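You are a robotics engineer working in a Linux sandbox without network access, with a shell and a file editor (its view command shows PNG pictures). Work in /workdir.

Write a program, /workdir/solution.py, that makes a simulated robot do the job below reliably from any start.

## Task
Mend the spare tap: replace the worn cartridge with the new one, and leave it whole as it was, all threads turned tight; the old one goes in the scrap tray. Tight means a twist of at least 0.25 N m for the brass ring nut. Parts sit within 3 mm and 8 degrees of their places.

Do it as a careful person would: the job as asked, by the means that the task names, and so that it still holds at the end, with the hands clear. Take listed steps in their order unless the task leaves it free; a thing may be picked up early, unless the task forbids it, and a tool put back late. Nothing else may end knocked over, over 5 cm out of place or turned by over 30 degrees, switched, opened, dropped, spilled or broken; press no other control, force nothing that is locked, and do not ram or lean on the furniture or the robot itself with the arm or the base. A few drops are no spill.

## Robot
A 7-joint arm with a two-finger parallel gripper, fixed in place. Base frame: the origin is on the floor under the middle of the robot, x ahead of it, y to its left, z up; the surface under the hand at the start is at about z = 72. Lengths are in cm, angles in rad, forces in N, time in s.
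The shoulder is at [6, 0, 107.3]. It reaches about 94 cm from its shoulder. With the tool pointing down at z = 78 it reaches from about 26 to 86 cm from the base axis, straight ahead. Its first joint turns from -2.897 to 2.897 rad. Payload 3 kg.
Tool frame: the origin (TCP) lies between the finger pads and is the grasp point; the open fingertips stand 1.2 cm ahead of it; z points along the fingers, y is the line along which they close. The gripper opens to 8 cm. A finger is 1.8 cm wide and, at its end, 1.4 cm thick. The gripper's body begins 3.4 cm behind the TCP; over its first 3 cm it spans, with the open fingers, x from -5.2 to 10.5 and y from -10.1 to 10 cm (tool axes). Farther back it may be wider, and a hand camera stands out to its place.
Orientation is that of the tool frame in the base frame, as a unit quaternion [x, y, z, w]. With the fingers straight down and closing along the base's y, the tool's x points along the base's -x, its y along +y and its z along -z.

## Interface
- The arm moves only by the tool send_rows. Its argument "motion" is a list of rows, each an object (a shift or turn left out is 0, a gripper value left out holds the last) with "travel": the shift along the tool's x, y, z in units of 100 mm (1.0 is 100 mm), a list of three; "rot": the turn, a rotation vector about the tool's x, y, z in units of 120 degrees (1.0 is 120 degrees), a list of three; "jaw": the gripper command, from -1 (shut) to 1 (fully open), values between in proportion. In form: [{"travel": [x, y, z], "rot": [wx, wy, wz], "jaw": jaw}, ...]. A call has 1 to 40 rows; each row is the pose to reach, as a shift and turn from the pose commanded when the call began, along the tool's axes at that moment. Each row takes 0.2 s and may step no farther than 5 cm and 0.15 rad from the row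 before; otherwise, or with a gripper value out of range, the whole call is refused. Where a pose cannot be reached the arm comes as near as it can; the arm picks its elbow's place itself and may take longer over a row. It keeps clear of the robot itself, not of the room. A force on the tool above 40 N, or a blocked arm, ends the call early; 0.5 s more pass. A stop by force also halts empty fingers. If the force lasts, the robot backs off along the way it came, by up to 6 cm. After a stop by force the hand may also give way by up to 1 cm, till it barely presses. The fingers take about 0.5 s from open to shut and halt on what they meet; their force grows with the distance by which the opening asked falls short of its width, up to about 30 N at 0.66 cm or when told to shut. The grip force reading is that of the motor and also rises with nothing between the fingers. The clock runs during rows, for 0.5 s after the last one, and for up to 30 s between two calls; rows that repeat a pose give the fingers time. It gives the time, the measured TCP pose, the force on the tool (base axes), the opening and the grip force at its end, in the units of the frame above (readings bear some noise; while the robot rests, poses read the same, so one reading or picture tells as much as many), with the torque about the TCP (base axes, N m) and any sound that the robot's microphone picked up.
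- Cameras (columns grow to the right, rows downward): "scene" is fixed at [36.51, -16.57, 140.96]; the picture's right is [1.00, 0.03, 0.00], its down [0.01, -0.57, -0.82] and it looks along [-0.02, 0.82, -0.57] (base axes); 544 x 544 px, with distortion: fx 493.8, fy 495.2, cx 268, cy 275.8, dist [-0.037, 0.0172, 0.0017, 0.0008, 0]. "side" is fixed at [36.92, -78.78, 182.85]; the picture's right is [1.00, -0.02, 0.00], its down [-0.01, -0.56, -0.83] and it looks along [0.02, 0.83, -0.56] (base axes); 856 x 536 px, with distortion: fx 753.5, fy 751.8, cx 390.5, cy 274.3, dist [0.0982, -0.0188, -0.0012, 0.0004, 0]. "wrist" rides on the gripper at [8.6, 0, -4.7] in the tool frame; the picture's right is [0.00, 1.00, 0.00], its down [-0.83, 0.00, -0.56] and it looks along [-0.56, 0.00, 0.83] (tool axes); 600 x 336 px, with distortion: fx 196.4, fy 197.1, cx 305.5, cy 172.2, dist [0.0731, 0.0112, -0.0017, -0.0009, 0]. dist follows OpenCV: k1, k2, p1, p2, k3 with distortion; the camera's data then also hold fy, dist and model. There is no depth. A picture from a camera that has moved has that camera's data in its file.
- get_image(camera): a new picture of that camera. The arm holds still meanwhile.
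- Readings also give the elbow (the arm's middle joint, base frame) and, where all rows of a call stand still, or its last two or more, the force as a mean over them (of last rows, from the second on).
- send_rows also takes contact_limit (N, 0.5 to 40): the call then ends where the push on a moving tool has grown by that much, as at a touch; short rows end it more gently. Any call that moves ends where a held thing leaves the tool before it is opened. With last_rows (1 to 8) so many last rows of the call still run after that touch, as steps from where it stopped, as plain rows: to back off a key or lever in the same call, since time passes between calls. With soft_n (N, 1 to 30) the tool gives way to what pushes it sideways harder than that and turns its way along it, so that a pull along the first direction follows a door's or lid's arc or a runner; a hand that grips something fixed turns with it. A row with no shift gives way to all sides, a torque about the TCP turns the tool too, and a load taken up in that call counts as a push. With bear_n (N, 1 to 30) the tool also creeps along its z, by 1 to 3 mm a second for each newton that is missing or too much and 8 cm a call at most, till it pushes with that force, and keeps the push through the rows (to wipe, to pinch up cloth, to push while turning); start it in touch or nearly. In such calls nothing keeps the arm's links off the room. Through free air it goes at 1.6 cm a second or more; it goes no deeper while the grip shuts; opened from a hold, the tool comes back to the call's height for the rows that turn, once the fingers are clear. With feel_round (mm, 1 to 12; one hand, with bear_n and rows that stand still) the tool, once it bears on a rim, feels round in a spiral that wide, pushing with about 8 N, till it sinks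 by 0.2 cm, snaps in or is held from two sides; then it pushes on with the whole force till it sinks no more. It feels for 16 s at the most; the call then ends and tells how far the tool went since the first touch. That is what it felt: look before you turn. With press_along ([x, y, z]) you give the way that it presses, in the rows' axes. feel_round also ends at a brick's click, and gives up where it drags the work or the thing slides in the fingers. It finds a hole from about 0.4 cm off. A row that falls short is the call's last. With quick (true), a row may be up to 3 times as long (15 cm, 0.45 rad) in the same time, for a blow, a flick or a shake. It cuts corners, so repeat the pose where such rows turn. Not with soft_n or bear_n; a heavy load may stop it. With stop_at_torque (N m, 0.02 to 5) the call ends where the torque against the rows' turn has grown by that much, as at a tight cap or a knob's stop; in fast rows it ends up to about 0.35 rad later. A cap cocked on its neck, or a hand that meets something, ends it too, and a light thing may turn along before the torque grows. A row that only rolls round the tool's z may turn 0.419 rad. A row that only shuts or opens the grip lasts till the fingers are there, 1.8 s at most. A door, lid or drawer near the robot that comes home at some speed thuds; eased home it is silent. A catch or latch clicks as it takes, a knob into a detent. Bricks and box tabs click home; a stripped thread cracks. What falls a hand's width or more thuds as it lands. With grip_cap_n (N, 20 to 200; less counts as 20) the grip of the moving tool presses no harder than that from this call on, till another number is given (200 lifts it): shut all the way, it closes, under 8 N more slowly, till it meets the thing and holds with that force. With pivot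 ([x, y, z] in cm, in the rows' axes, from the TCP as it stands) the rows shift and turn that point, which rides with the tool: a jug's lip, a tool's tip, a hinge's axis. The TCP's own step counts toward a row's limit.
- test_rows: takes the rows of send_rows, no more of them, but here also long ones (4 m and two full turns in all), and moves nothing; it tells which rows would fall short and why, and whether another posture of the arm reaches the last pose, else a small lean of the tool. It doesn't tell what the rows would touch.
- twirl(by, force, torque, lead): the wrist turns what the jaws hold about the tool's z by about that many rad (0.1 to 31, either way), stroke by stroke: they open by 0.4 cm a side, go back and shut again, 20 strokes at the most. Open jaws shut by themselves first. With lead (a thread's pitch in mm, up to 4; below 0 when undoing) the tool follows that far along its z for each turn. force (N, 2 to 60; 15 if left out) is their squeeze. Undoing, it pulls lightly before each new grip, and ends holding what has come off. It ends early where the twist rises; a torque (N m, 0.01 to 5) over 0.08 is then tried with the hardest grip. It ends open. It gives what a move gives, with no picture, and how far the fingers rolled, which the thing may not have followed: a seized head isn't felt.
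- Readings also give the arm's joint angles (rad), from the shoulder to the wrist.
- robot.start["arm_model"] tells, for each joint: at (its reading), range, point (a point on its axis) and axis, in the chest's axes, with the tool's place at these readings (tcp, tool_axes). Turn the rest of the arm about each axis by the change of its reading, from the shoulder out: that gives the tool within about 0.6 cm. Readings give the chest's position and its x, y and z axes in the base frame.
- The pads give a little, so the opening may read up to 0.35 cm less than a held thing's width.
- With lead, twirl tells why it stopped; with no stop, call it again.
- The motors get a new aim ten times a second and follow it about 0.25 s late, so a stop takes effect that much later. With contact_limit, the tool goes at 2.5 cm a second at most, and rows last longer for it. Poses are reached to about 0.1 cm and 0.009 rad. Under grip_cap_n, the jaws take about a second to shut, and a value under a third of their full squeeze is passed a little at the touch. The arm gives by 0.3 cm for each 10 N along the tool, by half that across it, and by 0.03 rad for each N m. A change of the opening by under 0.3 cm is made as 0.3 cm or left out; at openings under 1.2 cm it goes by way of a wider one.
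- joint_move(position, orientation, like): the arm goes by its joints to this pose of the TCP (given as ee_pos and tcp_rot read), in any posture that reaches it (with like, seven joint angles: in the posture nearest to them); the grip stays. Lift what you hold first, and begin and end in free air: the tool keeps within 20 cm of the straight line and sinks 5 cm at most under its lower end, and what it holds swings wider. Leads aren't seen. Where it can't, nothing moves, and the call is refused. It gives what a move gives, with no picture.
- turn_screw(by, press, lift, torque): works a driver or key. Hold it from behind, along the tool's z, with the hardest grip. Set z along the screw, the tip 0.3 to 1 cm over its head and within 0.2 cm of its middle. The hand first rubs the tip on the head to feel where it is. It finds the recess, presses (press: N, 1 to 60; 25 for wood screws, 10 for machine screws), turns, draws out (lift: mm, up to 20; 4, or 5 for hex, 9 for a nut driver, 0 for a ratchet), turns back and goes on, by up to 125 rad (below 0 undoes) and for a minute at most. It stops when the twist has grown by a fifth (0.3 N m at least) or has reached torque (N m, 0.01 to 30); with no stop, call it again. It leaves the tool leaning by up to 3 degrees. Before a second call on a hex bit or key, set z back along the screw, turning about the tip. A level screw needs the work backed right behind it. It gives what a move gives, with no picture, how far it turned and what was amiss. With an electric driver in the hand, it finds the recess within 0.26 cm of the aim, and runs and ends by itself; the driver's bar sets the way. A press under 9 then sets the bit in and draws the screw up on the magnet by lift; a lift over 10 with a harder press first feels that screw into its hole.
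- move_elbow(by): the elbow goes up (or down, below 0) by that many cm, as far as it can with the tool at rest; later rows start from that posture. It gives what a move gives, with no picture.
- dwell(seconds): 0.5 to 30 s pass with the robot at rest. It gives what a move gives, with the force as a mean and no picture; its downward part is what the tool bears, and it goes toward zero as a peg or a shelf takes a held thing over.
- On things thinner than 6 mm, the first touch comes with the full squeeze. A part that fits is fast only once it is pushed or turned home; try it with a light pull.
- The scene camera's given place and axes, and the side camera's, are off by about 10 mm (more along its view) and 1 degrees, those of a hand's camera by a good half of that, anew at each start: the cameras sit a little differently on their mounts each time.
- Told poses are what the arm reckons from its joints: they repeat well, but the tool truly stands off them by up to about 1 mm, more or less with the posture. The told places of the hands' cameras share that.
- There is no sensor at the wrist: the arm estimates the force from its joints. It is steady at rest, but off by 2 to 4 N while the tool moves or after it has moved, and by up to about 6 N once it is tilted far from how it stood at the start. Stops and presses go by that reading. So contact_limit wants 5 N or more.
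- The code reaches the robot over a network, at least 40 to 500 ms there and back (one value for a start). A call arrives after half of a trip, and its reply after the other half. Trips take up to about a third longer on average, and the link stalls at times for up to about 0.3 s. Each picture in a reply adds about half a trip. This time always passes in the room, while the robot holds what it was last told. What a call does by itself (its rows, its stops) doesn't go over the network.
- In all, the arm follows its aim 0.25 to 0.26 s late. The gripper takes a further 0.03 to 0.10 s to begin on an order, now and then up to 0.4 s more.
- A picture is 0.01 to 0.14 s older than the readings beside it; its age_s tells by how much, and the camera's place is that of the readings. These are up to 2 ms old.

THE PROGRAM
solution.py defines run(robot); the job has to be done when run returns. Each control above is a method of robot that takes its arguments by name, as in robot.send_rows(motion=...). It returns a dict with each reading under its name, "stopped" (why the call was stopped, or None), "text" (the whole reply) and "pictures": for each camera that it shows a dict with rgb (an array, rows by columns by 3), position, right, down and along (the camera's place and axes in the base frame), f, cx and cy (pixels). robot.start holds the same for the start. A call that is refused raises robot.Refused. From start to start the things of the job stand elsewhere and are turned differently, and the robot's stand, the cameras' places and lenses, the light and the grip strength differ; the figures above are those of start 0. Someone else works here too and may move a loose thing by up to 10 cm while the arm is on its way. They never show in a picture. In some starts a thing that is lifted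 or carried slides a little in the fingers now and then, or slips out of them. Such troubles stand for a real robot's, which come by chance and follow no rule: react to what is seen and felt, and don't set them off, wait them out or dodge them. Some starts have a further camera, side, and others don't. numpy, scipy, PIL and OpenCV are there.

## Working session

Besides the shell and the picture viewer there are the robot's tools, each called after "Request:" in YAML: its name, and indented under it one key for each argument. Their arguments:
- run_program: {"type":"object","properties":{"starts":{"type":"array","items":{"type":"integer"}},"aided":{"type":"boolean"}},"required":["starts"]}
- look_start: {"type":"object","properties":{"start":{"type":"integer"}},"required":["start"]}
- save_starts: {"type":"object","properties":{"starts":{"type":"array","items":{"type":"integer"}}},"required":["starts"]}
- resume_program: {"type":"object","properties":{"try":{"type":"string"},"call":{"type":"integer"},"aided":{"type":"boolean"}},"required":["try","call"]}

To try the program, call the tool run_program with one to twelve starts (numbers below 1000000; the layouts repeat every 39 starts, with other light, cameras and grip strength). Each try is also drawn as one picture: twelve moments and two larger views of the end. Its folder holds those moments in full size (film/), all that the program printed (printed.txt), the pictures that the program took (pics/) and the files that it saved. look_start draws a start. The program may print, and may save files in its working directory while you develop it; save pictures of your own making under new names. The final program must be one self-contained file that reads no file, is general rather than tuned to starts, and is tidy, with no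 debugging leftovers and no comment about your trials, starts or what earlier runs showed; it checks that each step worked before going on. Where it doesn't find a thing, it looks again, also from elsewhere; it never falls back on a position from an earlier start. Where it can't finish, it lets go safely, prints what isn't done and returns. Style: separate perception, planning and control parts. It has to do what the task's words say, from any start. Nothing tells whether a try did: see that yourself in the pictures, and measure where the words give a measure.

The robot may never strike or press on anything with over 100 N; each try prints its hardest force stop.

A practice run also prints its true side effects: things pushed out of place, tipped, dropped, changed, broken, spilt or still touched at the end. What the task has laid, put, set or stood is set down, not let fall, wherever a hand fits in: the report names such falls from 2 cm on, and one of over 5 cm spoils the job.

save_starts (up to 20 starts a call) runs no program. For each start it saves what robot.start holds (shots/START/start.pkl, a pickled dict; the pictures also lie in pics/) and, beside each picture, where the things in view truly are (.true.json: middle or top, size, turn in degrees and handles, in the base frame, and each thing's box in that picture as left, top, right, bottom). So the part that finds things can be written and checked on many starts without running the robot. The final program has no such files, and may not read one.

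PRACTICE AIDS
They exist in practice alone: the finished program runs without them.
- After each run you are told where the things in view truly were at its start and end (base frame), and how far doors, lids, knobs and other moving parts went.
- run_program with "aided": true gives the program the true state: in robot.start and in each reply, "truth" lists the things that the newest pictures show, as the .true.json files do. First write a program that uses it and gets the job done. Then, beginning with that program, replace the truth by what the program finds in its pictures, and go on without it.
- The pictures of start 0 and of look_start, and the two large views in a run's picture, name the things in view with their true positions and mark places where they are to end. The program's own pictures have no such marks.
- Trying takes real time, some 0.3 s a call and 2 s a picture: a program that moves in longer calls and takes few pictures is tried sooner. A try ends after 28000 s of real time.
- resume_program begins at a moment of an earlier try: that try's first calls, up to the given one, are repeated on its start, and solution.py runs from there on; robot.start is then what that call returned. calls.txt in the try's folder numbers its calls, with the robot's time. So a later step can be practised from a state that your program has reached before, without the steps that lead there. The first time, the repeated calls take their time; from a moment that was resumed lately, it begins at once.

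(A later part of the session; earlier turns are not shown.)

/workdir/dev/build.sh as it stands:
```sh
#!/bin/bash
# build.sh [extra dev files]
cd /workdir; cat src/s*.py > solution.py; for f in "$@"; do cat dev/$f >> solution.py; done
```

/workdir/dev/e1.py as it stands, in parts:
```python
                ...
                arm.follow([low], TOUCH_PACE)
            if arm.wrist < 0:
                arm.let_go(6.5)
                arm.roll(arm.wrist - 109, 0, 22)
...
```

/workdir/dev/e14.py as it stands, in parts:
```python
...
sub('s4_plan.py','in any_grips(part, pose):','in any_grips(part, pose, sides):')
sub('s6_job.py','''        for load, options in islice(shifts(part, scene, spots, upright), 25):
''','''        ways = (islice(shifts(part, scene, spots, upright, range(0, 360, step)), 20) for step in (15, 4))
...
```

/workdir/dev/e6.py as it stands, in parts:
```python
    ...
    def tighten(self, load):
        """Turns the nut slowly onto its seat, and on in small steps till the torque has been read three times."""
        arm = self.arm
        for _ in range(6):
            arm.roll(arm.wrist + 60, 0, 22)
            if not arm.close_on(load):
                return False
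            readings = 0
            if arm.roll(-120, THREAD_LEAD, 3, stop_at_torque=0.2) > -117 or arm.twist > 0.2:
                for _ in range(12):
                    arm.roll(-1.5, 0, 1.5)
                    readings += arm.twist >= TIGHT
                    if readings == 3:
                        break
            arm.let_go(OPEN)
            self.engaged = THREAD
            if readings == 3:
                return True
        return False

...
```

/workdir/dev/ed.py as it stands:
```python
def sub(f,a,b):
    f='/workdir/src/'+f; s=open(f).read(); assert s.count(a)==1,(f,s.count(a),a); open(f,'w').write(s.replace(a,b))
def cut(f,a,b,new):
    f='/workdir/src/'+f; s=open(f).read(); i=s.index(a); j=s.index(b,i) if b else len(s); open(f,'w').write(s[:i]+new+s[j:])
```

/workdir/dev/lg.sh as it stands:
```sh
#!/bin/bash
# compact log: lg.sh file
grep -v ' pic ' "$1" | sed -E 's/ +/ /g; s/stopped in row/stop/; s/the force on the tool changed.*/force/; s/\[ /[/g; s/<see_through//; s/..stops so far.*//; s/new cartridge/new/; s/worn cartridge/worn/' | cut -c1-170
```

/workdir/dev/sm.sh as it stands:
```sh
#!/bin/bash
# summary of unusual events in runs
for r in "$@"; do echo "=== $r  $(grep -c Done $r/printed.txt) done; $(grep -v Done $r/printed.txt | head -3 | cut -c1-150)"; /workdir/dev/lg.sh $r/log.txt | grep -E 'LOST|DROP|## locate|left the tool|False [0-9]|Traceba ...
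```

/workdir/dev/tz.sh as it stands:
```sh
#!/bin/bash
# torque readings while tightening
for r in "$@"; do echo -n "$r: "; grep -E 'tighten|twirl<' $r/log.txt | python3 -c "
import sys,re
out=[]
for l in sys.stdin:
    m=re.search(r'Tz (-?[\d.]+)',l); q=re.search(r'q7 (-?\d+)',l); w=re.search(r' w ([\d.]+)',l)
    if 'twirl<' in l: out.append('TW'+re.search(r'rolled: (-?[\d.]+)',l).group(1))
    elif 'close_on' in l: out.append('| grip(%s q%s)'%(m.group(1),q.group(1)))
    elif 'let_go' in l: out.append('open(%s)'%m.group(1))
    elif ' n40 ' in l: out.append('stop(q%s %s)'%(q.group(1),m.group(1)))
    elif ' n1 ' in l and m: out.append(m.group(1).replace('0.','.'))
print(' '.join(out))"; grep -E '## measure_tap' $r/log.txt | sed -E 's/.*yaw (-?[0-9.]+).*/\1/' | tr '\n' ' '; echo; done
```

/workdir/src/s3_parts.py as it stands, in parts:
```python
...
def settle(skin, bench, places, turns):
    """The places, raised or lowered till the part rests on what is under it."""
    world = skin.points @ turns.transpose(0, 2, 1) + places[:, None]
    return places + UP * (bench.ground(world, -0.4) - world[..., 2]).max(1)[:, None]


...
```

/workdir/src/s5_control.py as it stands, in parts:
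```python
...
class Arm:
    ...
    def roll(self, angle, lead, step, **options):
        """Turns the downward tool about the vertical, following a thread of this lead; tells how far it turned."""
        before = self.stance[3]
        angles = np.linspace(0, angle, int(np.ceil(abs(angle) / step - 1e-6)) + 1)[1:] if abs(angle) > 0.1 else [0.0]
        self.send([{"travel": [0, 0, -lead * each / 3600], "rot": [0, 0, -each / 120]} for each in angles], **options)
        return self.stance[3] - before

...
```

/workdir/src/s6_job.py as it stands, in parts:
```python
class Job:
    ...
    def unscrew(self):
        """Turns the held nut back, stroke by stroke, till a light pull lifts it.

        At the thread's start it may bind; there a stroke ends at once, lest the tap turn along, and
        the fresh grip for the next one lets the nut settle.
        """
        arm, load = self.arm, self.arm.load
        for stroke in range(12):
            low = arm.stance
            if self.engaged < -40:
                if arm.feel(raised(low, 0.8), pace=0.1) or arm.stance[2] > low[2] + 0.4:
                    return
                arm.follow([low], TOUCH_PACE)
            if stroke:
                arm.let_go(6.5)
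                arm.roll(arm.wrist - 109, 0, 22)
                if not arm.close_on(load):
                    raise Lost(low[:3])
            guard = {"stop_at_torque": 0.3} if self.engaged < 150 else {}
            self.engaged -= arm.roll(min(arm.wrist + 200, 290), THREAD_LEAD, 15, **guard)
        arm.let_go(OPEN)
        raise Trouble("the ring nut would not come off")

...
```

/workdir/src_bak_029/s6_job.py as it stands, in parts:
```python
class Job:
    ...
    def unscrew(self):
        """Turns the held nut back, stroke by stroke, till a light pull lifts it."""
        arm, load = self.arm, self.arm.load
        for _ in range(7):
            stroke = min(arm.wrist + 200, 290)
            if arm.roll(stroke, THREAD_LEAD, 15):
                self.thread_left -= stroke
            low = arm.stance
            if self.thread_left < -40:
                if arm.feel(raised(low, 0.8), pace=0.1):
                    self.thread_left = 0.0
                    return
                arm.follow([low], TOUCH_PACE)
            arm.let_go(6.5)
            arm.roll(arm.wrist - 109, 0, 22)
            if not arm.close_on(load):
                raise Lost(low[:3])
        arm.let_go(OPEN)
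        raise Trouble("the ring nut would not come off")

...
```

```bash
cd /workdir/dev && python - <<'EOF'
from ed import *
sub('s6_job.py', '''        At the thread's start it may bind; there a stroke ends at once, lest the tap turn along, and
        the fresh grip for the next one lets the nut settle.
''', '''        At the thread's start it may bind; then the stroke ends, lest the tap turn along, and a short
        turn the other way eases it.
''')
sub('s6_job.py', 'for stroke in range(12):', 'for _ in range(12):')
sub('s6_job.py', '            if stroke:\n', '            if arm.wrist < 0:\n')
sub('s6_job.py', '''            self.engaged -= arm.roll(min(arm.wrist + 200, 290), THREAD_LEAD, 15, **guard)
''', '''            stroke = min(arm.wrist + 200, 290)
            turned = arm.roll(stroke, THREAD_LEAD, 15, **guard)
            if turned < stroke - 60:
                turned += arm.roll(-30, THREAD_LEAD, 15)
            self.engaged -= turned
''')
EOF
cd /workdir; grep -n -A28 "def unscrew" src/s6_job.py; dev/tz.sh runs/046_start12[4-9] runs/046_start13[0-4] | cut -c1-330; dev/sm.sh runs/046_start12[4-9] runs/046_start13[0-4] | cut -c1-140; dev/build.sh proxy.py
```

```text
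113:    def unscrew(self):
114-        """Turns the held nut back, stroke by stroke, till a light pull lifts it.
115-
116-        At the thread's start it may bind; then the stroke ends, lest the tap turn along, and a short
117-        turn the other way eases it.
118-        """
119-        arm, load = self.arm, self.arm.load
120-        for _ in range(12):
121-            low = arm.stance
122-            if self.engaged < -40:
123-                if arm.feel(raised(low, 0.8), pace=0.1) or arm.stance[2] > low[2] + 0.4:
124-                    return
125-                arm.follow([low], TOUCH_PACE)
126-            if arm.wrist < 0:
127-                arm.let_go(6.5)
128-                arm.roll(arm.wrist - 109, 0, 22)
129-                if not arm.close_on(load):
130-                    raise Lost(low[:3])
131-            guard = {"stop_at_torque": 0.3} if self.engaged < 150 else {}
132-            stroke = min(arm.wrist + 200, 290)
133-            turned = arm.roll(stroke, THREAD_LEAD, 15, **guard)
134-            if turned < stroke - 60:
135-                turned += arm.roll(-30, THREAD_LEAD, 15)
136-            self.engaged -= turned
137-        arm.let_go(OPEN)
138-        raise Trouble("the ring nut would not come off")
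139-
140-    def pick(self, load):
141-        """Takes up a loose part, looking again on the way down in case it has been moved."""
runs/046_start124: TW17.802 | grip(0.02 q-61) .07 .04 -.01 .00 .14 .19 .18 .20 .24 .23 .18 .24 .21 .26 .32 .31 .21 .26 .17 .17 .17 .18 .12 .14 .11 .03 .07 .03 .08 .10 .20 .24 .32 .40 .46 .46 .68 .86 open(0.26)
-44.9 -44.8 -44.8 -44.9 -44.8 -44.8 -44.9 -44.9 -44.9 
runs/046_start125: TW17.802 | grip(-0.12 q-62) -.11 -.20 .05 -.10 -.25 -.03 -.28 -.15 -.07 -.10 -.10 -.12 -.20 -.07 -.08 -.24 -.14 -.16 .02 .01 -.02 -.04 -.19 -.10 .06 -.08 -.11 -.11 -.13 .05 -.12 -.07 .04 .05 -.07 .07 .08 .22 .20 .34 .26 .17 .12 -.03 -.14 .38 .61 open(0.00)
-45.1 -44.9 -45.0 -45.1 -45.1 -45.1 -45.0 -45.1 -45.2 -45.1 
runs/046_start126: TW17.802 | grip(0.00 q-61) -.15 -.11 .05 -.21 .01 -.18 -.25 -.05 -.04 -.04 -.13 -.08 -.13 -.16 -.07 -.12 -.06 -.13 -.04 -.12 -.12 .01 -.22 .05 -.29 -.10 -.05 -.20 -.19 -.02 -.02 -.15 .10 .10 -.06 -.03 .18 .06 .20 .07 .35 .57 .66 open(-0.11)
-45.2 -45.2 -45.1 -45.2 -45.2 -45.2 -45.2 -45.4 -45.4 
runs/046_start127: TW17.453 | grip(-0.13 q-69) -.07 -.05 -.11 -.07 -.02 -.08 .00 -.01 -.04 -.02 -.05 -.06 .01 -.13 .00 .05 -.04 -.05 -.01 -.01 .05 -.05 .01 -.08 -.03 -.15 -.12 -.03 -.05 .09 .10 .02 .02 .03 -.05 .01 -.03 .00 .02 .06 .07 .11 .06 .09 .23 .26 .18 .02 .05 -.14 -.03 .34 .47 .38 .65 open(0.03)
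-45.0 -45.0 -45.0 -44.9 -44.9 -44.9 -44.8 -45.3 -45.4 -45.3 -45.3 -45.3 
runs/046_start128: TW17.628 | grip(-0.09 q-64) -.04 -.04 -.04 -.05 -.04 .00 -.01 .00 .05 .01 .08 -.06 -.09 .07 -.06 .01 -.03 -.08 .00 .01 -.02 -.01 -.09 -.04 .02 .06 .05 .02 .07 .01 -.06 .05 .05 -.05 .04 .00 -.02 .14 .23 .33 .37 .41 .19 .32 .26 .20 .16 .11 .09 .12 .62 .64 open(-0.04)
-44.9 -44.8 -44.8 -44.8 -44.8 -44.7 -44.8 -45.2 -45.3 
runs/046_start129: TW17.628 | grip(0.13 q-62) .31 .30 .22 .12 .26 .33 .27 .06 .19 .17 .17 .06 .14 .05 .15 .15 .09 .15 .23 .26 .21 .21 .16 .19 .25 .17 -.04 -.08 -.06 .04 .03 .04 .08 .04 .17 .19 .22 .32 .31 .29 .18 .21 .29 .45 .48 .68 .74 open(0.21)
-44.7 -44.7 -44.7 -44.7 -44.7 -44.7 -44.7 -44.9 -44.8 
runs/046_start130: TW17.628 | grip(-0.04 q-64) .04 -.05 -.05 -.04 -.01 -.18 -.16 .02 .05 .00 -.05 -.07 -.10 -.11 -.10 -.02 .01 .04 .01 .03 .16 .10 -.03 -.12 -.04 -.01 -.02 -.03 -.12 -.11 -.10 -.11 -.22 -.12 .07 .13 .13 -.10 .09 .40 .31 .37 .22 .19 .11 .07 .47 .42 .73 open(-0.07)
-44.8 -44.8 -44.8 -44.8 -44.8 -44.8 -44.8 -44.8 -45.0 -45.0 
runs/046_start131: TW17.104 | grip(0.15 q-68) .18 .27 .16 .07 .10 .11 .10 .21 .14 .11 .17 .14 .11 .19 .19 .16 .17 .13 .12 .06 .12 .09 .13 .21 .17 .25 .25 .14 .19 .23 .24 .14 .11 .15 .08 .01 .02 .05 .04 .06 .06 -.02 .04 .01 .01 .00 .09 .13 .16 .13 .05 .14 .14 .15 .22 -.04 .19 .33 .59 .45 .41 .75 .86 open(0.07)
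-45.1 -45.0 -44.9 -44.2 -44.2 -44.2 -43.9 -45.1 -45.0 
runs/046_start132: TW17.453 | grip(0.17 q-65) .13 .12 .08 .15 .18 .07 .27 .07 .04 .12 .08 .17 .13 .20 .19 .13 .11 .09 .11 .10 .08 .13 .11 .12 .21 .20 -.02 .09 .00 .04 .06 .17 .07 .12 .07 .09 .14 .07 .11 .11 .05 .00 -.07 .12 .32 .21 .12 .22 .18 .12 .55 .35 .74 .96 open(0.16)
-44.8 -44.8 -44.8 -44.9 -44.9 -44.8 -44.8 -45.5 -45.5 -45.5 
runs/046_start133: TW17.279 | grip(-0.13 q-66) -.12 -.04 -.12 -.04 -.12 -.08 -.11 -.02 .02 -.10 -.10 -.17 .02 -.02 .07 -.14 -.04 .01 -.05 .01 .03 .05 -.04 -.02 .02 -.02 -.13 -.04 -.06 .02 -.04 .01 -.13 -.09 -.13 -.01 -.04 -.05 -.17 -.16 -.05 -.03 -.08 -.05 .06 .05 .04 .07 .16 -.05 -.22 .21 .05 .36 .62 open(-0.10)
-44.8 -44.8 -44.8 -44.7 -44.7 -44.7 -44.7 -45.1 -45.1 
runs/046_start134: TW17.628 | grip(-0.14 q-68) -.12 -.02 -.01 .03 -.07 -.05 -.02 -.04 .04 -.03 -.04 -.06 .06 -.05 -.03 -.11 .02 -.01 -.11 -.06 -.11 -.13 -.11 .03 -.03 .01 -.05 -.17 -.08 -.05 -.01 -.03 -.02 -.04 -.06 .06 .10 .13 .25 .37 .52 .52 open(-0.03)
-44.8 -44.8 -44.8 -44.9 -44.8 -44.8 -44.8 -45.3 -45.4 
=== runs/046_start124  8 done; 
 ## locate new at [-15.11 -2.57 0.01] yaw 22 tilt 0 rib True 4.4s
 ## scrap ======== worn False 1.5s
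 95 t247 insert<install n3 [0.02 0.05 88.58] [135 0 0] q3 25 q7 104 F[-1 -4 3] w 0.84 stop 3: it sank and bears again, or is held from t ['t
=== runs/046_start125  8 done; 
 ## scrap ======== worn False 1.5s
 ## confirm LOST [34.32 54.15 75.21]
 ## locate new at [-14.95 5.17 0.01] yaw -88 tilt 0 rib True 7.8s
=== runs/046_start126  8 done; 
 19 t45 travel<land<put_down n21 [-0.1 -15.86 78.07] [314 0 0] q3 20 q7 -54 F[1 0 0] w 0.00 stop 18: the held thing left the tool; the comma
 ## locate lever at [0.84 -15.78 -0.99] yaw -32 tilt 0 rib True 7.8s
 ## scrap ======== worn False 1.4s
=== runs/046_start127  8 done; 
 ## scrap ======== worn False 1.5s
179 t378 travel<insert<install n22 [-6.46 -11.91 77.38] [225 0 0] q3 10 q7 16 F[-3 1 -4] w 0.00 stop 7: the held thing left the tool; the co
 ## locate dome at [-9.63 -15.05 -0.99] yaw 0 tilt 0 rib True 3.9s
214 t452 travel<insert<install n21 [0.27 -15.18 81.65] [315 0 0] q3 21 q7 -74 F[-2 1 -3] w 0.00 stop 7: the held thing left the tool; the co
 ## locate lever at [-0.67 -14.29 -0.13] yaw -69 tilt 23 rib True 7.4s
 ## install ======== lever False 3.0s
250 t529 travel<insert<install n34 [0.38 -17.86 76.67] [299 0 0] q3 17 q7 -57 F[0 -1 -1] w 0.00 stop 4: the held thing left the tool; the co
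 ## locate lever at [0.61 -19.25 -0.99] yaw 137 tilt 0 rib True 7.6s
=== runs/046_start128  8 done; 
 ## locate new at [-14.47 -2.05 0.01] yaw 38 tilt 0 rib True 5.1s
 25 t70 travel<land<put_down n21 [0.02 -13.05 87.44] [315 0 0] q3 34 q7 -57 F[-2 0 2] w 0.00 stop 12: the held thing left the tool; the comm
 ## locate lever at [-0.33 -10.75 0. ] yaw -44 tilt 0 rib True 7.4s
 ## locate lever at [-0.12 -19.03 -0.99] yaw 10 tilt 0 rib True 7.4s
 ## scrap ======== worn False 1.5s
=== runs/046_start129  8 done; 
 ## scrap ======== worn False 1.6s
 89 t215 insert<install n3 [-0.11 0.04 89.08] [226 0 1] q3 13 q7 21 F[-3 -1 0] w 0.80 stop 3: it sank and bears again, or is held from t ['t
=== runs/046_start130  8 done; 
 ## locate new at [-16.6 -2.07 0.01] yaw 28 tilt 0 rib True 4.1s
 ## scrap ======== worn False 1.6s
 93 t229 travel<insert<install n30 [-8.4 -1.02 86.48] [217 0 0] q3 28 q7 34 F[-1 0 -1] w 0.00 stop 15: the held thing left the tool; the com
 ## locate new at [-9.74 -1.17 0.01] yaw -40 tilt 0 rib True 4.5s
 ## locate new at [-14.89 -8.67 0.01] yaw 30 tilt 0 rib True 5.0s
=== runs/046_start131  8 done; 
 ## locate new at [-18.24 -2.72 0.01] yaw 122 tilt 0 rib True 4.5s
 ## scrap ======== worn False 1.5s
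 ## locate new at [-19.06 -6.65 0.01] yaw 84 tilt 0 rib True 3.6s
=== runs/046_start132  8 done; 
 ## scrap ======== worn False 1.5s
 ## confirm LOST [33.9 46.63 74. ]
 ## locate lever at [5.35 -21.84 -0.99] yaw -57 tilt 0 rib True 15.1s
=== runs/046_start133  8 done; 
 ## scrap ======== worn False 1.5s
=== runs/046_start134  8 done; 
 ## scrap ======== worn False 1.6s
```

Request:
run_program:
  starts: [135,136,137,138,139,140,141,142,143,144,145,146]

```text
start 135: the program ran to its end; ended at 588 s after 183 calls; force stops 0; side effects: none; picture: runs/053_start135/film.png
truly, at the start (base frame, cm): new cartridge middle [41.4, 68.1, 76.5], turned -5.0 degrees; chrome dome middle [54.8, 60.5, 85.5], turned -45.0 degrees; chrome lever middle [57.7, 57.6, 89.0], turned -45.0 degrees; scrap tray top [65.8, 41.0, 73.4], turned -45.0 degrees; scrap tray middle [65.8, 41.0, 74.1], turned -45.0 degrees
truly, at the end (base frame, cm): new cartridge middle [41.4, 68.1, 76.5], turned -5.0 degrees; chrome dome middle [54.8, 60.5, 85.5], turned -45.0 degrees; chrome lever middle [67.1, 61.5, 75.2], turned 135.0 degrees; worn cartridge middle [54.7, 60.4, 85.7], turned -45.0 degrees; scrap tray top [65.8, 41.0, 73.4], turned -45.0 degrees; spare tap middle [58.5, 56.8, 79.3], turned -45.0 degrees; green work board middle [56.2, 59.0, 72.5], turned -45.0 degrees; scrap tray middle [65.8, 41.0, 74.1], turned -45.0 degrees
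Stopped: the lever would not go where it should. Not done: take off the lever; take off the dome; take off the ring nut; put the worn cartridge in the scrap tray; fit the new cartridge; fit the ring nut; fit the dome; fit the lever

start 136: the program ran to its end; ended at 471 s after 224 calls; force stops 0; side effects: none; picture: runs/053_start136/film.png
truly, at the start (base frame, cm): new cartridge middle [35.4, 79.0, 76.5], turned 30.0 degrees; chrome dome middle [47.7, 67.5, 85.5], turned -45.0 degrees; chrome lever middle [50.6, 64.7, 89.0], turned -45.0 degrees; scrap tray top [58.7, 48.1, 73.4], turned -45.0 degrees
truly, at the end (base frame, cm): new cartridge middle [47.6, 67.6, 85.7], turned -46.0 degrees; chrome dome middle [47.7, 67.7, 85.5], turned -46.0 degrees; chrome lever middle [50.5, 64.8, 89.0], turned -45.0 degrees; worn cartridge middle [58.7, 48.0, 76.9], turned 0.0 degrees; scrap tray top [58.7, 48.1, 73.4], turned -45.0 degrees; spare tap middle [51.3, 63.9, 79.3], turned -46.0 degrees; green work board middle [49.2, 66.1, 72.5], turned -45.0 degrees; scrap tray middle [58.7, 48.1, 74.1], turned -45.0 degrees
Done: take off the lever
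Done: take off the dome
Done: take off the ring nut
Done: put the worn cartridge in the scrap tray
Done: fit the new cartridge
Done: fit the ring nut
Done: fit the dome
Done: fit the lever

start 137: the program ran to its end; ended at 498 s after 204 calls; force stops 0; side effects: none; picture: runs/053_start137/film.png
truly, at the start (base frame, cm): new cartridge middle [30.6, 66.4, 76.5], turned -140.0 degrees; chrome dome middle [44.2, 56.9, 85.5], turned -45.0 degrees; chrome lever middle [47.1, 54.0, 89.0], turned -45.0 degrees; scrap tray top [55.2, 37.5, 73.4], turned -45.0 degrees; scrap tray middle [55.2, 37.5, 74.1], turned -45.0 degrees
truly, at the end (base frame, cm): new cartridge middle [44.1, 56.9, 85.7], turned -44.0 degrees; chrome dome middle [44.1, 57.0, 85.5], turned -45.0 degrees; chrome lever middle [47.0, 54.1, 89.0], turned -46.0 degrees; worn cartridge middle [55.1, 37.5, 76.9], turned 0.0 degrees; scrap tray top [55.2, 37.5, 73.4], turned -45.0 degrees; spare tap middle [47.8, 53.2, 79.3], turned -45.0 degrees; green work board middle [45.6, 55.5, 72.5], turned -45.0 degrees; scrap tray middle [55.2, 37.5, 74.1], turned -45.0 degrees
Done: take off the lever
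Done: take off the dome
Done: take off the ring nut
Done: put the worn cartridge in the scrap tray
Done: fit the new cartridge
Done: fit the ring nut
Done: fit the dome
Done: fit the lever

start 138: the program ran to its end; ended at 493 s after 206 calls; force stops 0; side effects: none; picture: runs/053_start138/film.png
truly, at the start (base frame, cm): new cartridge middle [28.9, 68.5, 76.5], turned -67.0 degrees; chrome dome middle [40.7, 60.5, 85.5], turned -45.0 degrees; chrome lever middle [43.5, 57.6, 89.0], turned -45.0 degrees; scrap tray top [51.6, 41.0, 73.4], turned -45.0 degrees
truly, at the end (base frame, cm): new cartridge middle [40.7, 60.4, 85.7], turned -47.0 degrees; chrome dome middle [40.7, 60.5, 85.5], turned -45.0 degrees; chrome lever middle [43.6, 57.6, 89.0], turned -45.0 degrees; worn cartridge middle [51.5, 40.8, 76.9], turned 0.0 degrees; scrap tray top [51.6, 41.0, 73.4], turned -45.0 degrees; spare tap middle [44.4, 56.8, 79.3], turned -45.0 degrees; green work board middle [42.1, 59.0, 72.5], turned -45.0 degrees; scrap tray middle [51.6, 41.0, 74.1], turned -45.0 degrees
Done: take off the lever
Done: take off the dome
Done: take off the ring nut
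Done: put the worn cartridge in the scrap tray
Done: fit the new cartridge
Done: fit the ring nut
Done: fit the dome
Done: fit the lever

start 139: the program ran to its end; ended at 456 s after 209 calls; force stops 0; side effects: none; picture: runs/053_start139/film.png
truly, at the start (base frame, cm): new cartridge middle [39.4, 63.6, 76.5], turned 145.0 degrees; chrome dome middle [51.3, 56.9, 85.5], turned -45.0 degrees; chrome lever middle [54.1, 54.0, 89.0], turned -45.0 degrees; scrap tray top [62.2, 37.5, 73.4], turned -45.0 degrees; scrap tray middle [62.2, 37.5, 74.1], turned -45.0 degrees
truly, at the end (base frame, cm): new cartridge middle [51.2, 57.0, 85.7], turned -44.0 degrees; chrome dome middle [51.3, 57.0, 85.5], turned -45.0 degrees; chrome lever middle [54.2, 54.1, 89.0], turned -44.0 degrees; worn cartridge middle [62.2, 37.7, 76.9], turned 0.0 degrees; scrap tray top [62.2, 37.5, 73.4], turned -45.0 degrees; spare tap middle [55.0, 53.3, 79.3], turned -45.0 degrees; green work board middle [52.7, 55.5, 72.5], turned -45.0 degrees; scrap tray middle [62.2, 37.5, 74.1], turned -45.0 degrees
Done: take off the lever
Done: take off the dome
Done: take off the ring nut
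Done: put the worn cartridge in the scrap tray
Done: fit the new cartridge
Done: fit the ring nut
Done: fit the dome
Done: fit the lever

start 140: the program ran to its end; ended at 900 s after 394 calls; force stops 0; side effects: none; picture: runs/053_start140/film.png
truly, at the start (base frame, cm): new cartridge middle [33.0, 76.2, 76.5], turned -20.0 degrees; chrome dome middle [47.7, 67.5, 85.5], turned -45.0 degrees; chrome lever middle [50.6, 64.7, 89.0], turned -45.0 degrees; scrap tray top [58.7, 48.1, 73.4], turned -45.0 degrees
truly, at the end (base frame, cm): new cartridge middle [47.6, 67.5, 85.7], turned -44.0 degrees; chrome dome middle [47.6, 67.6, 85.5], turned 142.0 degrees; chrome lever middle [50.5, 64.7, 89.0], turned -45.0 degrees; worn cartridge middle [58.5, 47.9, 76.9], turned 0.0 degrees; scrap tray top [58.7, 48.1, 73.4], turned -45.0 degrees; spare tap middle [51.3, 63.9, 79.3], turned -45.0 degrees; green work board middle [49.1, 66.1, 72.5], turned -45.0 degrees; scrap tray middle [58.7, 48.1, 74.1], turned -45.0 degrees
Done: take off the lever
Done: take off the dome
Done: take off the ring nut
Done: put the worn cartridge in the scrap tray
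Done: fit the new cartridge
Done: fit the ring nut
Done: fit the dome
Done: fit the lever

start 141: the program ran to its end; ended at 532 s after 235 calls; force stops 0; side effects: none; picture: runs/053_start141/film.png
truly, at the start (base frame, cm): new cartridge middle [45.2, 60.1, 76.5], turned -9.0 degrees; chrome dome middle [54.8, 53.4, 85.5], turned -45.0 degrees; chrome lever middle [57.7, 50.5, 89.0], turned -45.0 degrees; scrap tray top [65.8, 33.9, 73.4], turned -45.0 degrees
truly, at the end (base frame, cm): new cartridge middle [54.7, 53.4, 85.7], turned -45.0 degrees; chrome dome middle [54.8, 53.5, 85.5], turned -45.0 degrees; chrome lever middle [57.7, 50.6, 89.0], turned -45.0 degrees; worn cartridge middle [65.8, 34.1, 76.9], turned 0.0 degrees; scrap tray top [65.8, 34.0, 73.4], turned -45.0 degrees; spare tap middle [58.5, 49.7, 79.3], turned -45.0 degrees; green work board middle [56.2, 52.0, 72.5], turned -45.0 degrees; scrap tray middle [65.8, 34.0, 74.1], turned -45.0 degrees
Done: take off the lever
Done: take off the dome
Done: take off the ring nut
Done: put the worn cartridge in the scrap tray
Done: fit the new cartridge
Done: fit the ring nut
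Done: fit the dome
Done: fit the lever

start 142: the program ran to its end; ended at 577 s after 256 calls; force stops 0; side effects: none; picture: runs/053_start142/film.png
truly, at the start (base frame, cm): new cartridge middle [33.6, 77.7, 76.5], turned -101.0 degrees; chrome dome middle [47.7, 67.5, 85.5], turned -45.0 degrees; chrome lever middle [50.6, 64.7, 89.0], turned -45.0 degrees; scrap tray top [58.7, 48.1, 73.4], turned -45.0 degrees
truly, at the end (base frame, cm): new cartridge middle [47.6, 67.4, 85.7], turned -46.0 degrees; chrome dome middle [47.6, 67.4, 85.5], turned 179.0 degrees; chrome lever middle [50.4, 64.5, 89.0], turned -47.0 degrees; worn cartridge middle [58.6, 48.2, 76.9], turned 0.0 degrees; scrap tray top [58.7, 48.1, 73.4], turned -45.0 degrees; spare tap middle [51.2, 63.6, 79.3], turned -47.0 degrees; green work board middle [49.1, 66.1, 72.5], turned -45.0 degrees; scrap tray middle [58.7, 48.1, 74.1], turned -45.0 degrees
Done: take off the lever
Done: take off the dome
Done: take off the ring nut
Done: put the worn cartridge in the scrap tray
Done: fit the new cartridge
Done: fit the ring nut
Done: fit the dome
Done: fit the lever

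start 143: the program ran to its end; ended at 546 s after 253 calls; force stops 0; side effects: none; picture: runs/053_start143/film.png
truly, at the start (base frame, cm): new cartridge middle [35.4, 78.5, 76.5], turned -152.0 degrees; chrome dome middle [47.7, 67.5, 85.5], turned -45.0 degrees; chrome lever middle [50.6, 64.7, 89.0], turned -45.0 degrees; scrap tray top [58.7, 48.1, 73.4], turned -45.0 degrees
truly, at the end (base frame, cm): new cartridge middle [47.7, 67.6, 85.7], turned -46.0 degrees; chrome dome middle [47.7, 67.7, 85.5], turned -61.0 degrees; chrome lever middle [50.5, 64.7, 89.0], turned -46.0 degrees; worn cartridge middle [58.6, 48.1, 76.9], turned 0.0 degrees; scrap tray top [58.7, 48.1, 73.4], turned -45.0 degrees; spare tap middle [51.4, 63.9, 79.3], turned -46.0 degrees; green work board middle [49.2, 66.1, 72.5], turned -45.0 degrees; scrap tray middle [58.7, 48.1, 74.1], turned -45.0 degrees
Done: take off the lever
Done: take off the dome
Done: take off the ring nut
Done: put the worn cartridge in the scrap tray
Done: fit the new cartridge
Done: fit the ring nut
Done: fit the dome
Done: fit the lever

start 144: the program ran to its end; ended at 579 s after 232 calls; force stops 0; side effects: none; picture: runs/053_start144/film.png
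truly, at the start (base frame, cm): new cartridge middle [43.4, 66.8, 76.5], turned -49.0 degrees; chrome dome middle [54.8, 60.5, 85.5], turned -45.0 degrees; chrome lever middle [57.7, 57.6, 89.0], turned -45.0 degrees; scrap tray top [65.8, 41.0, 73.4], turned -45.0 degrees
truly, at the end (base frame, cm): new cartridge middle [54.7, 60.5, 85.7], turned -45.0 degrees; chrome dome middle [54.7, 60.5, 85.5], turned -46.0 degrees; chrome lever middle [57.6, 57.6, 89.0], turned -45.0 degrees; worn cartridge middle [65.7, 41.0, 76.9], turned 0.0 degrees; scrap tray top [65.8, 41.0, 73.4], turned -45.0 degrees; spare tap middle [58.4, 56.8, 79.3], turned -45.0 degrees; green work board middle [56.2, 59.0, 72.5], turned -45.0 degrees; scrap tray middle [65.8, 41.0, 74.1], turned -45.0 degrees
Done: take off the lever
Done: take off the dome
Done: take off the ring nut
Done: put the worn cartridge in the scrap tray
Done: fit the new cartridge
Done: fit the ring nut
Done: fit the dome
Done: fit the lever

start 145: the program ran to its end; ended at 511 s after 207 calls; force stops 0; side effects: none; picture: runs/053_start145/film.png
truly, at the start (base frame, cm): new cartridge middle [41.5, 69.2, 76.5], turned -92.0 degrees; chrome dome middle [51.3, 64.0, 85.5], turned -45.0 degrees; chrome lever middle [54.1, 61.1, 89.0], turned -45.0 degrees; scrap tray top [62.2, 44.5, 73.4], turned -45.0 degrees
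truly, at the end (base frame, cm): new cartridge middle [51.1, 64.0, 85.7], turned -46.0 degrees; chrome dome middle [51.1, 64.0, 85.5], turned -47.0 degrees; chrome lever middle [53.9, 61.1, 89.0], turned -47.0 degrees; worn cartridge middle [62.2, 44.5, 76.9], turned 0.0 degrees; scrap tray top [62.2, 44.5, 73.4], turned -45.0 degrees; spare tap middle [54.7, 60.2, 79.3], turned -47.0 degrees; green work board middle [52.7, 62.6, 72.5], turned -45.0 degrees; scrap tray middle [62.2, 44.5, 74.1], turned -45.0 degrees
Done: take off the lever
Done: take off the dome
Done: take off the ring nut
Done: put the worn cartridge in the scrap tray
Done: fit the new cartridge
Done: fit the ring nut
Done: fit the dome
Done: fit the lever

start 146: the program ran to its end; ended at 499 s after 225 calls; force stops 0; side effects: none; picture: runs/053_start146/film.png
truly, at the start (base frame, cm): new cartridge middle [34.1, 63.0, 76.5], turned 29.0 degrees; chrome dome middle [47.7, 53.4, 85.5], turned -45.0 degrees; chrome lever middle [50.6, 50.5, 89.0], turned -45.0 degrees; scrap tray top [58.7, 33.9, 73.4], turned -45.0 degrees; scrap tray middle [58.7, 33.9, 74.1], turned -45.0 degrees
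truly, at the end (base frame, cm): new cartridge middle [47.7, 53.5, 85.7], turned -46.0 degrees; chrome dome middle [47.7, 53.5, 85.5], turned -54.0 degrees; chrome lever middle [50.5, 50.5, 89.0], turned -46.0 degrees; worn cartridge middle [58.7, 34.1, 76.9], turned 0.0 degrees; scrap tray top [58.7, 34.0, 73.4], turned -45.0 degrees; spare tap middle [51.4, 49.7, 79.3], turned -45.0 degrees; green work board middle [49.2, 52.0, 72.5], turned -45.0 degrees; scrap tray middle [58.7, 34.0, 74.1], turned -45.0 degrees
Done: take off the lever
Done: take off the dome
Done: take off the ring nut
Done: put the worn cartridge in the scrap tray
Done: fit the new cartridge
Done: fit the ring nut
Done: fit the dome
Done: fit the lever
```

```bash
cd /workdir && dev/lg.sh runs/053_start135/log.txt | cut -c1-170 | head -60
```

```text
 3 t4 travel<measure_bench<survey n11 [1.91 -8.02 104.96] [228 0 0] q3 12 q7 6 F[1 1 -2] w 8.00 
 5 t7 travel<measure_bench<survey n5 [0.11 -7.95 95. ] [226 0 0] q3 11 q7 10 F[0 -1 0] w 8.00 
 7 t11 travel<measure_bench<survey n16 [-3.03 0.04 100.94] [316 0 0] q3 24 q7 -76 F[0 0 -2] w 8.00 
 9 t15 travel<measure_bench<survey n15 [0.01 0.01 100.04] [226 0 0] q3 11 q7 9 F[0 2 -2] w 8.00 
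 11 t19 travel<measure_bench<survey n14 [-0.03 -0.03 99.97] [136 0 0] q3 -2 q7 95 F[0 0 -2] w 8.00 
 ## survey tap [54.81 60.67 73. ] yaw -44.7 mount [-0.27 0.07 -0.24 -0. -0. 0. ] bare 13; new at [-15.07 -3.94 0.01] yaw -96 tilt 0 rib True 8.7s
 13 t30 travel<measure_tap<take_off n15 [-0.02 0.04 96. ] [225 0 0] q3 11 q7 9 F[-1 1 -2] w 8.00 
 ## measure_tap tap [54.79 60.65 73. ] yaw -44.8 0.2s
 15 t34 travel<take_off<set_aside n15 [0.05 -0.01 93.14] [315 0 0] q3 23 q7 -76 F[0 0 -1] w 8.00 
 16 t36 feel<take_off<set_aside n7 [0.02 -0. 88.67] [315 0 0] q3 23 q7 -76 F[1 0 -1] w 8.00 
 17 t38 jaws<close_on<take_off n3 [-0.03 -0.07 88.65] [315 0 0] q3 23 q7 -76 F[-1 -4 0] w 4.38 
 18 t40 pull_free<take_off<set_aside n5 [-0.07 -0.03 89.48] [315 0 0] q3 23 q7 -76 F[2 0 -3] w 4.38 ['heard: pop']
 19 t42 travel<land<put_down n21 [0.01 -2.95 93.49] [315 0 0] q3 24 q7 -75 F[-1 0 -2] w 0.00 stop 4: the held thing left the tool; the commande 
 ## set_aside LOST [52.72 58.55 93.49]
 20 t44 withdraw<recover n5 [0.02 -3. 100.52] [315 0 0] q3 25 q7 -76 F[0 1 -2] w 0.00 
 21 t45 jaws<withdraw<recover n3 [0.01 -2.99 100.51] [315 0 0] q3 25 q7 -76 F[0 1 -2] w 8.00 
 22 t49 travel<look_round<locate n14 [-0.04 -2.95 95.49] [391 0 0] q3 36 q7 -147 F[-1 0 -1] w 8.00 
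 24 t54 travel<look_round<locate n19 [0.05 -2.9 95.48] [271 0 0] q3 17 q7 -34 F[-1 -1 -2] w 8.00 
 26 t58 travel<look_round<locate n19 [-0.02 -2.97 95.5 ] [151 0 0] q3 -3 q7 79 F[-2 0 -1] w 8.00 
 ## look_round support 4.0 tilt 0 7.6s
 28 t68 travel<look_round<locate n4 [4.74 2.33 95.48] [148 0 0] q3 -3 q7 79 F[0 2 0] w 8.00 
 30 t72 travel<look_round<locate n19 [4.76 2.3 95.58] [268 0 0] q3 11 q7 -37 F[0 2 -1] w 8.00 
 32 t77 travel<look_round<locate n19 [4.71 2.35 95.5 ] [387 0 0] q3 24 q7 -155 F[-2 -1 -2] w 8.00 
 ## look_round support 22.9 tilt 0 7.4s
 ## locate lever at [11.87 9.21 0.01] yaw 134 tilt 0 rib True 14.9s
 ## clear_round lever False LOST? 0.0s
 ## set_aside LOST [69.71 58.82 75.01]
 34 t89 withdraw<recover n6 [4.81 0.87 102.46] [388 0 0] q3 12 q7 -157 F[0 1 -1] w 8.00 
 35 t91 travel<look_round<locate n5 [11.55 2.27 95.48] [383 0 0] q3 11 q7 -157 F[-1 -1 -1] w 8.00 
 37 t96 travel<look_round<locate n19 [11.58 2.35 95.54] [262 0 0] q3 -2 q7 -40 F[0 0 -3] w 8.00 
 39 t101 travel<look_round<locate n19 [11.58 2.33 95.43] [143 0 0] q3 -14 q7 76 F[-1 -1 -2] w 8.00 
 ## look_round support 23.3 tilt 0 7.6s
 ## locate lever at [12.02 9.31 0.01] yaw 135 tilt 0 rib True 7.6s
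 ## clear_round lever False LOST? 0.0s
 ## set_aside LOST [69.88 58.79 75.01]
 41 t113 withdraw<recover n6 [11.52 1. 102.51] [143 0 0] q3 -18 q7 76 F[-1 1 -3] w 8.00 
 42 t114 travel<look_round<locate n4 [11.72 2.33 95.45] [143 0 0] q3 -17 q7 76 F[-1 1 0] w 8.00 
 44 t119 travel<look_round<locate n19 [11.72 2.3 95.48] [262 0 0] q3 -1 q7 -40 F[0 0 -1] w 8.00 
 46 t124 travel<look_round<locate n19 [11.68 2.31 95.52] [383 0 0] q3 14 q7 -157 F[-1 0 -2] w 8.00 
 ## look_round support 23.5 tilt 0 7.7s
 ## locate lever at [12.02 9.28 0.01] yaw 135 tilt 0 rib True 7.7s
 ## clear_round lever False LOST? 0.0s
 ## set_aside LOST [69.86 58.77 75.01]
 48 t137 withdraw<recover n6 [11.63 1.02 102.58] [383 0 0] q3 5 q7 -159 F[-1 0 -3] w 8.00 
 49 t139 travel<look_round<locate n4 [11.65 2.26 95.45] [383 0 0] q3 6 q7 -159 F[-2 -1 0] w 8.00 
 51 t144 travel<look_round<locate n19 [11.74 2.34 95.55] [262 0 0] q3 -6 q7 -41 F[0 0 -1] w 8.00 
 53 t148 travel<look_round<locate n19 [11.7 2.29 95.44] [143 0 0] q3 -18 q7 76 F[0 0 -1] w 8.00 
 ## look_round support 23.4 tilt 0 7.7s
 ## locate lever at [12. 9.27 0.01] yaw 135 tilt 0 rib True 7.7s
 ## clear_round lever False LOST? 0.0s
 ## set_aside LOST [69.84 58.78 75.01]
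 55 t161 withdraw<recover n5 [11.64 1.14 102.47] [143 0 0] q3 -18 q7 76 F[1 0 -1] w 8.00 
 56 t162 travel<look_round<locate n4 [11.66 2.2 95.5 ] [143 0 0] q3 -23 q7 75 F[-1 0 0] w 8.00 
 58 t167 travel<look_round<locate n19 [11.64 2.35 95.49] [263 0 0] q3 -7 q7 -42 F[-1 -1 0] w 8.00 
 60 t172 travel<look_round<locate n19 [11.75 2.34 95.46] [383 0 0] q3 9 q7 -158 F[0 0 -1] w 8.00 
 ## look_round support 23.4 tilt 0 7.8s
 ## locate lever at [12.01 9.29 0.01] yaw 135 tilt 0 rib True 7.8s
 ## clear_round lever False LOST? 0.0s
 ## set_aside LOST [69.86 58.78 75.01]
 62 t185 withdraw<recover n5 [11.7 1.03 102.52] [383 0 0] q3 9 q7 -158 F[0 0 -2] w 8.00 
```

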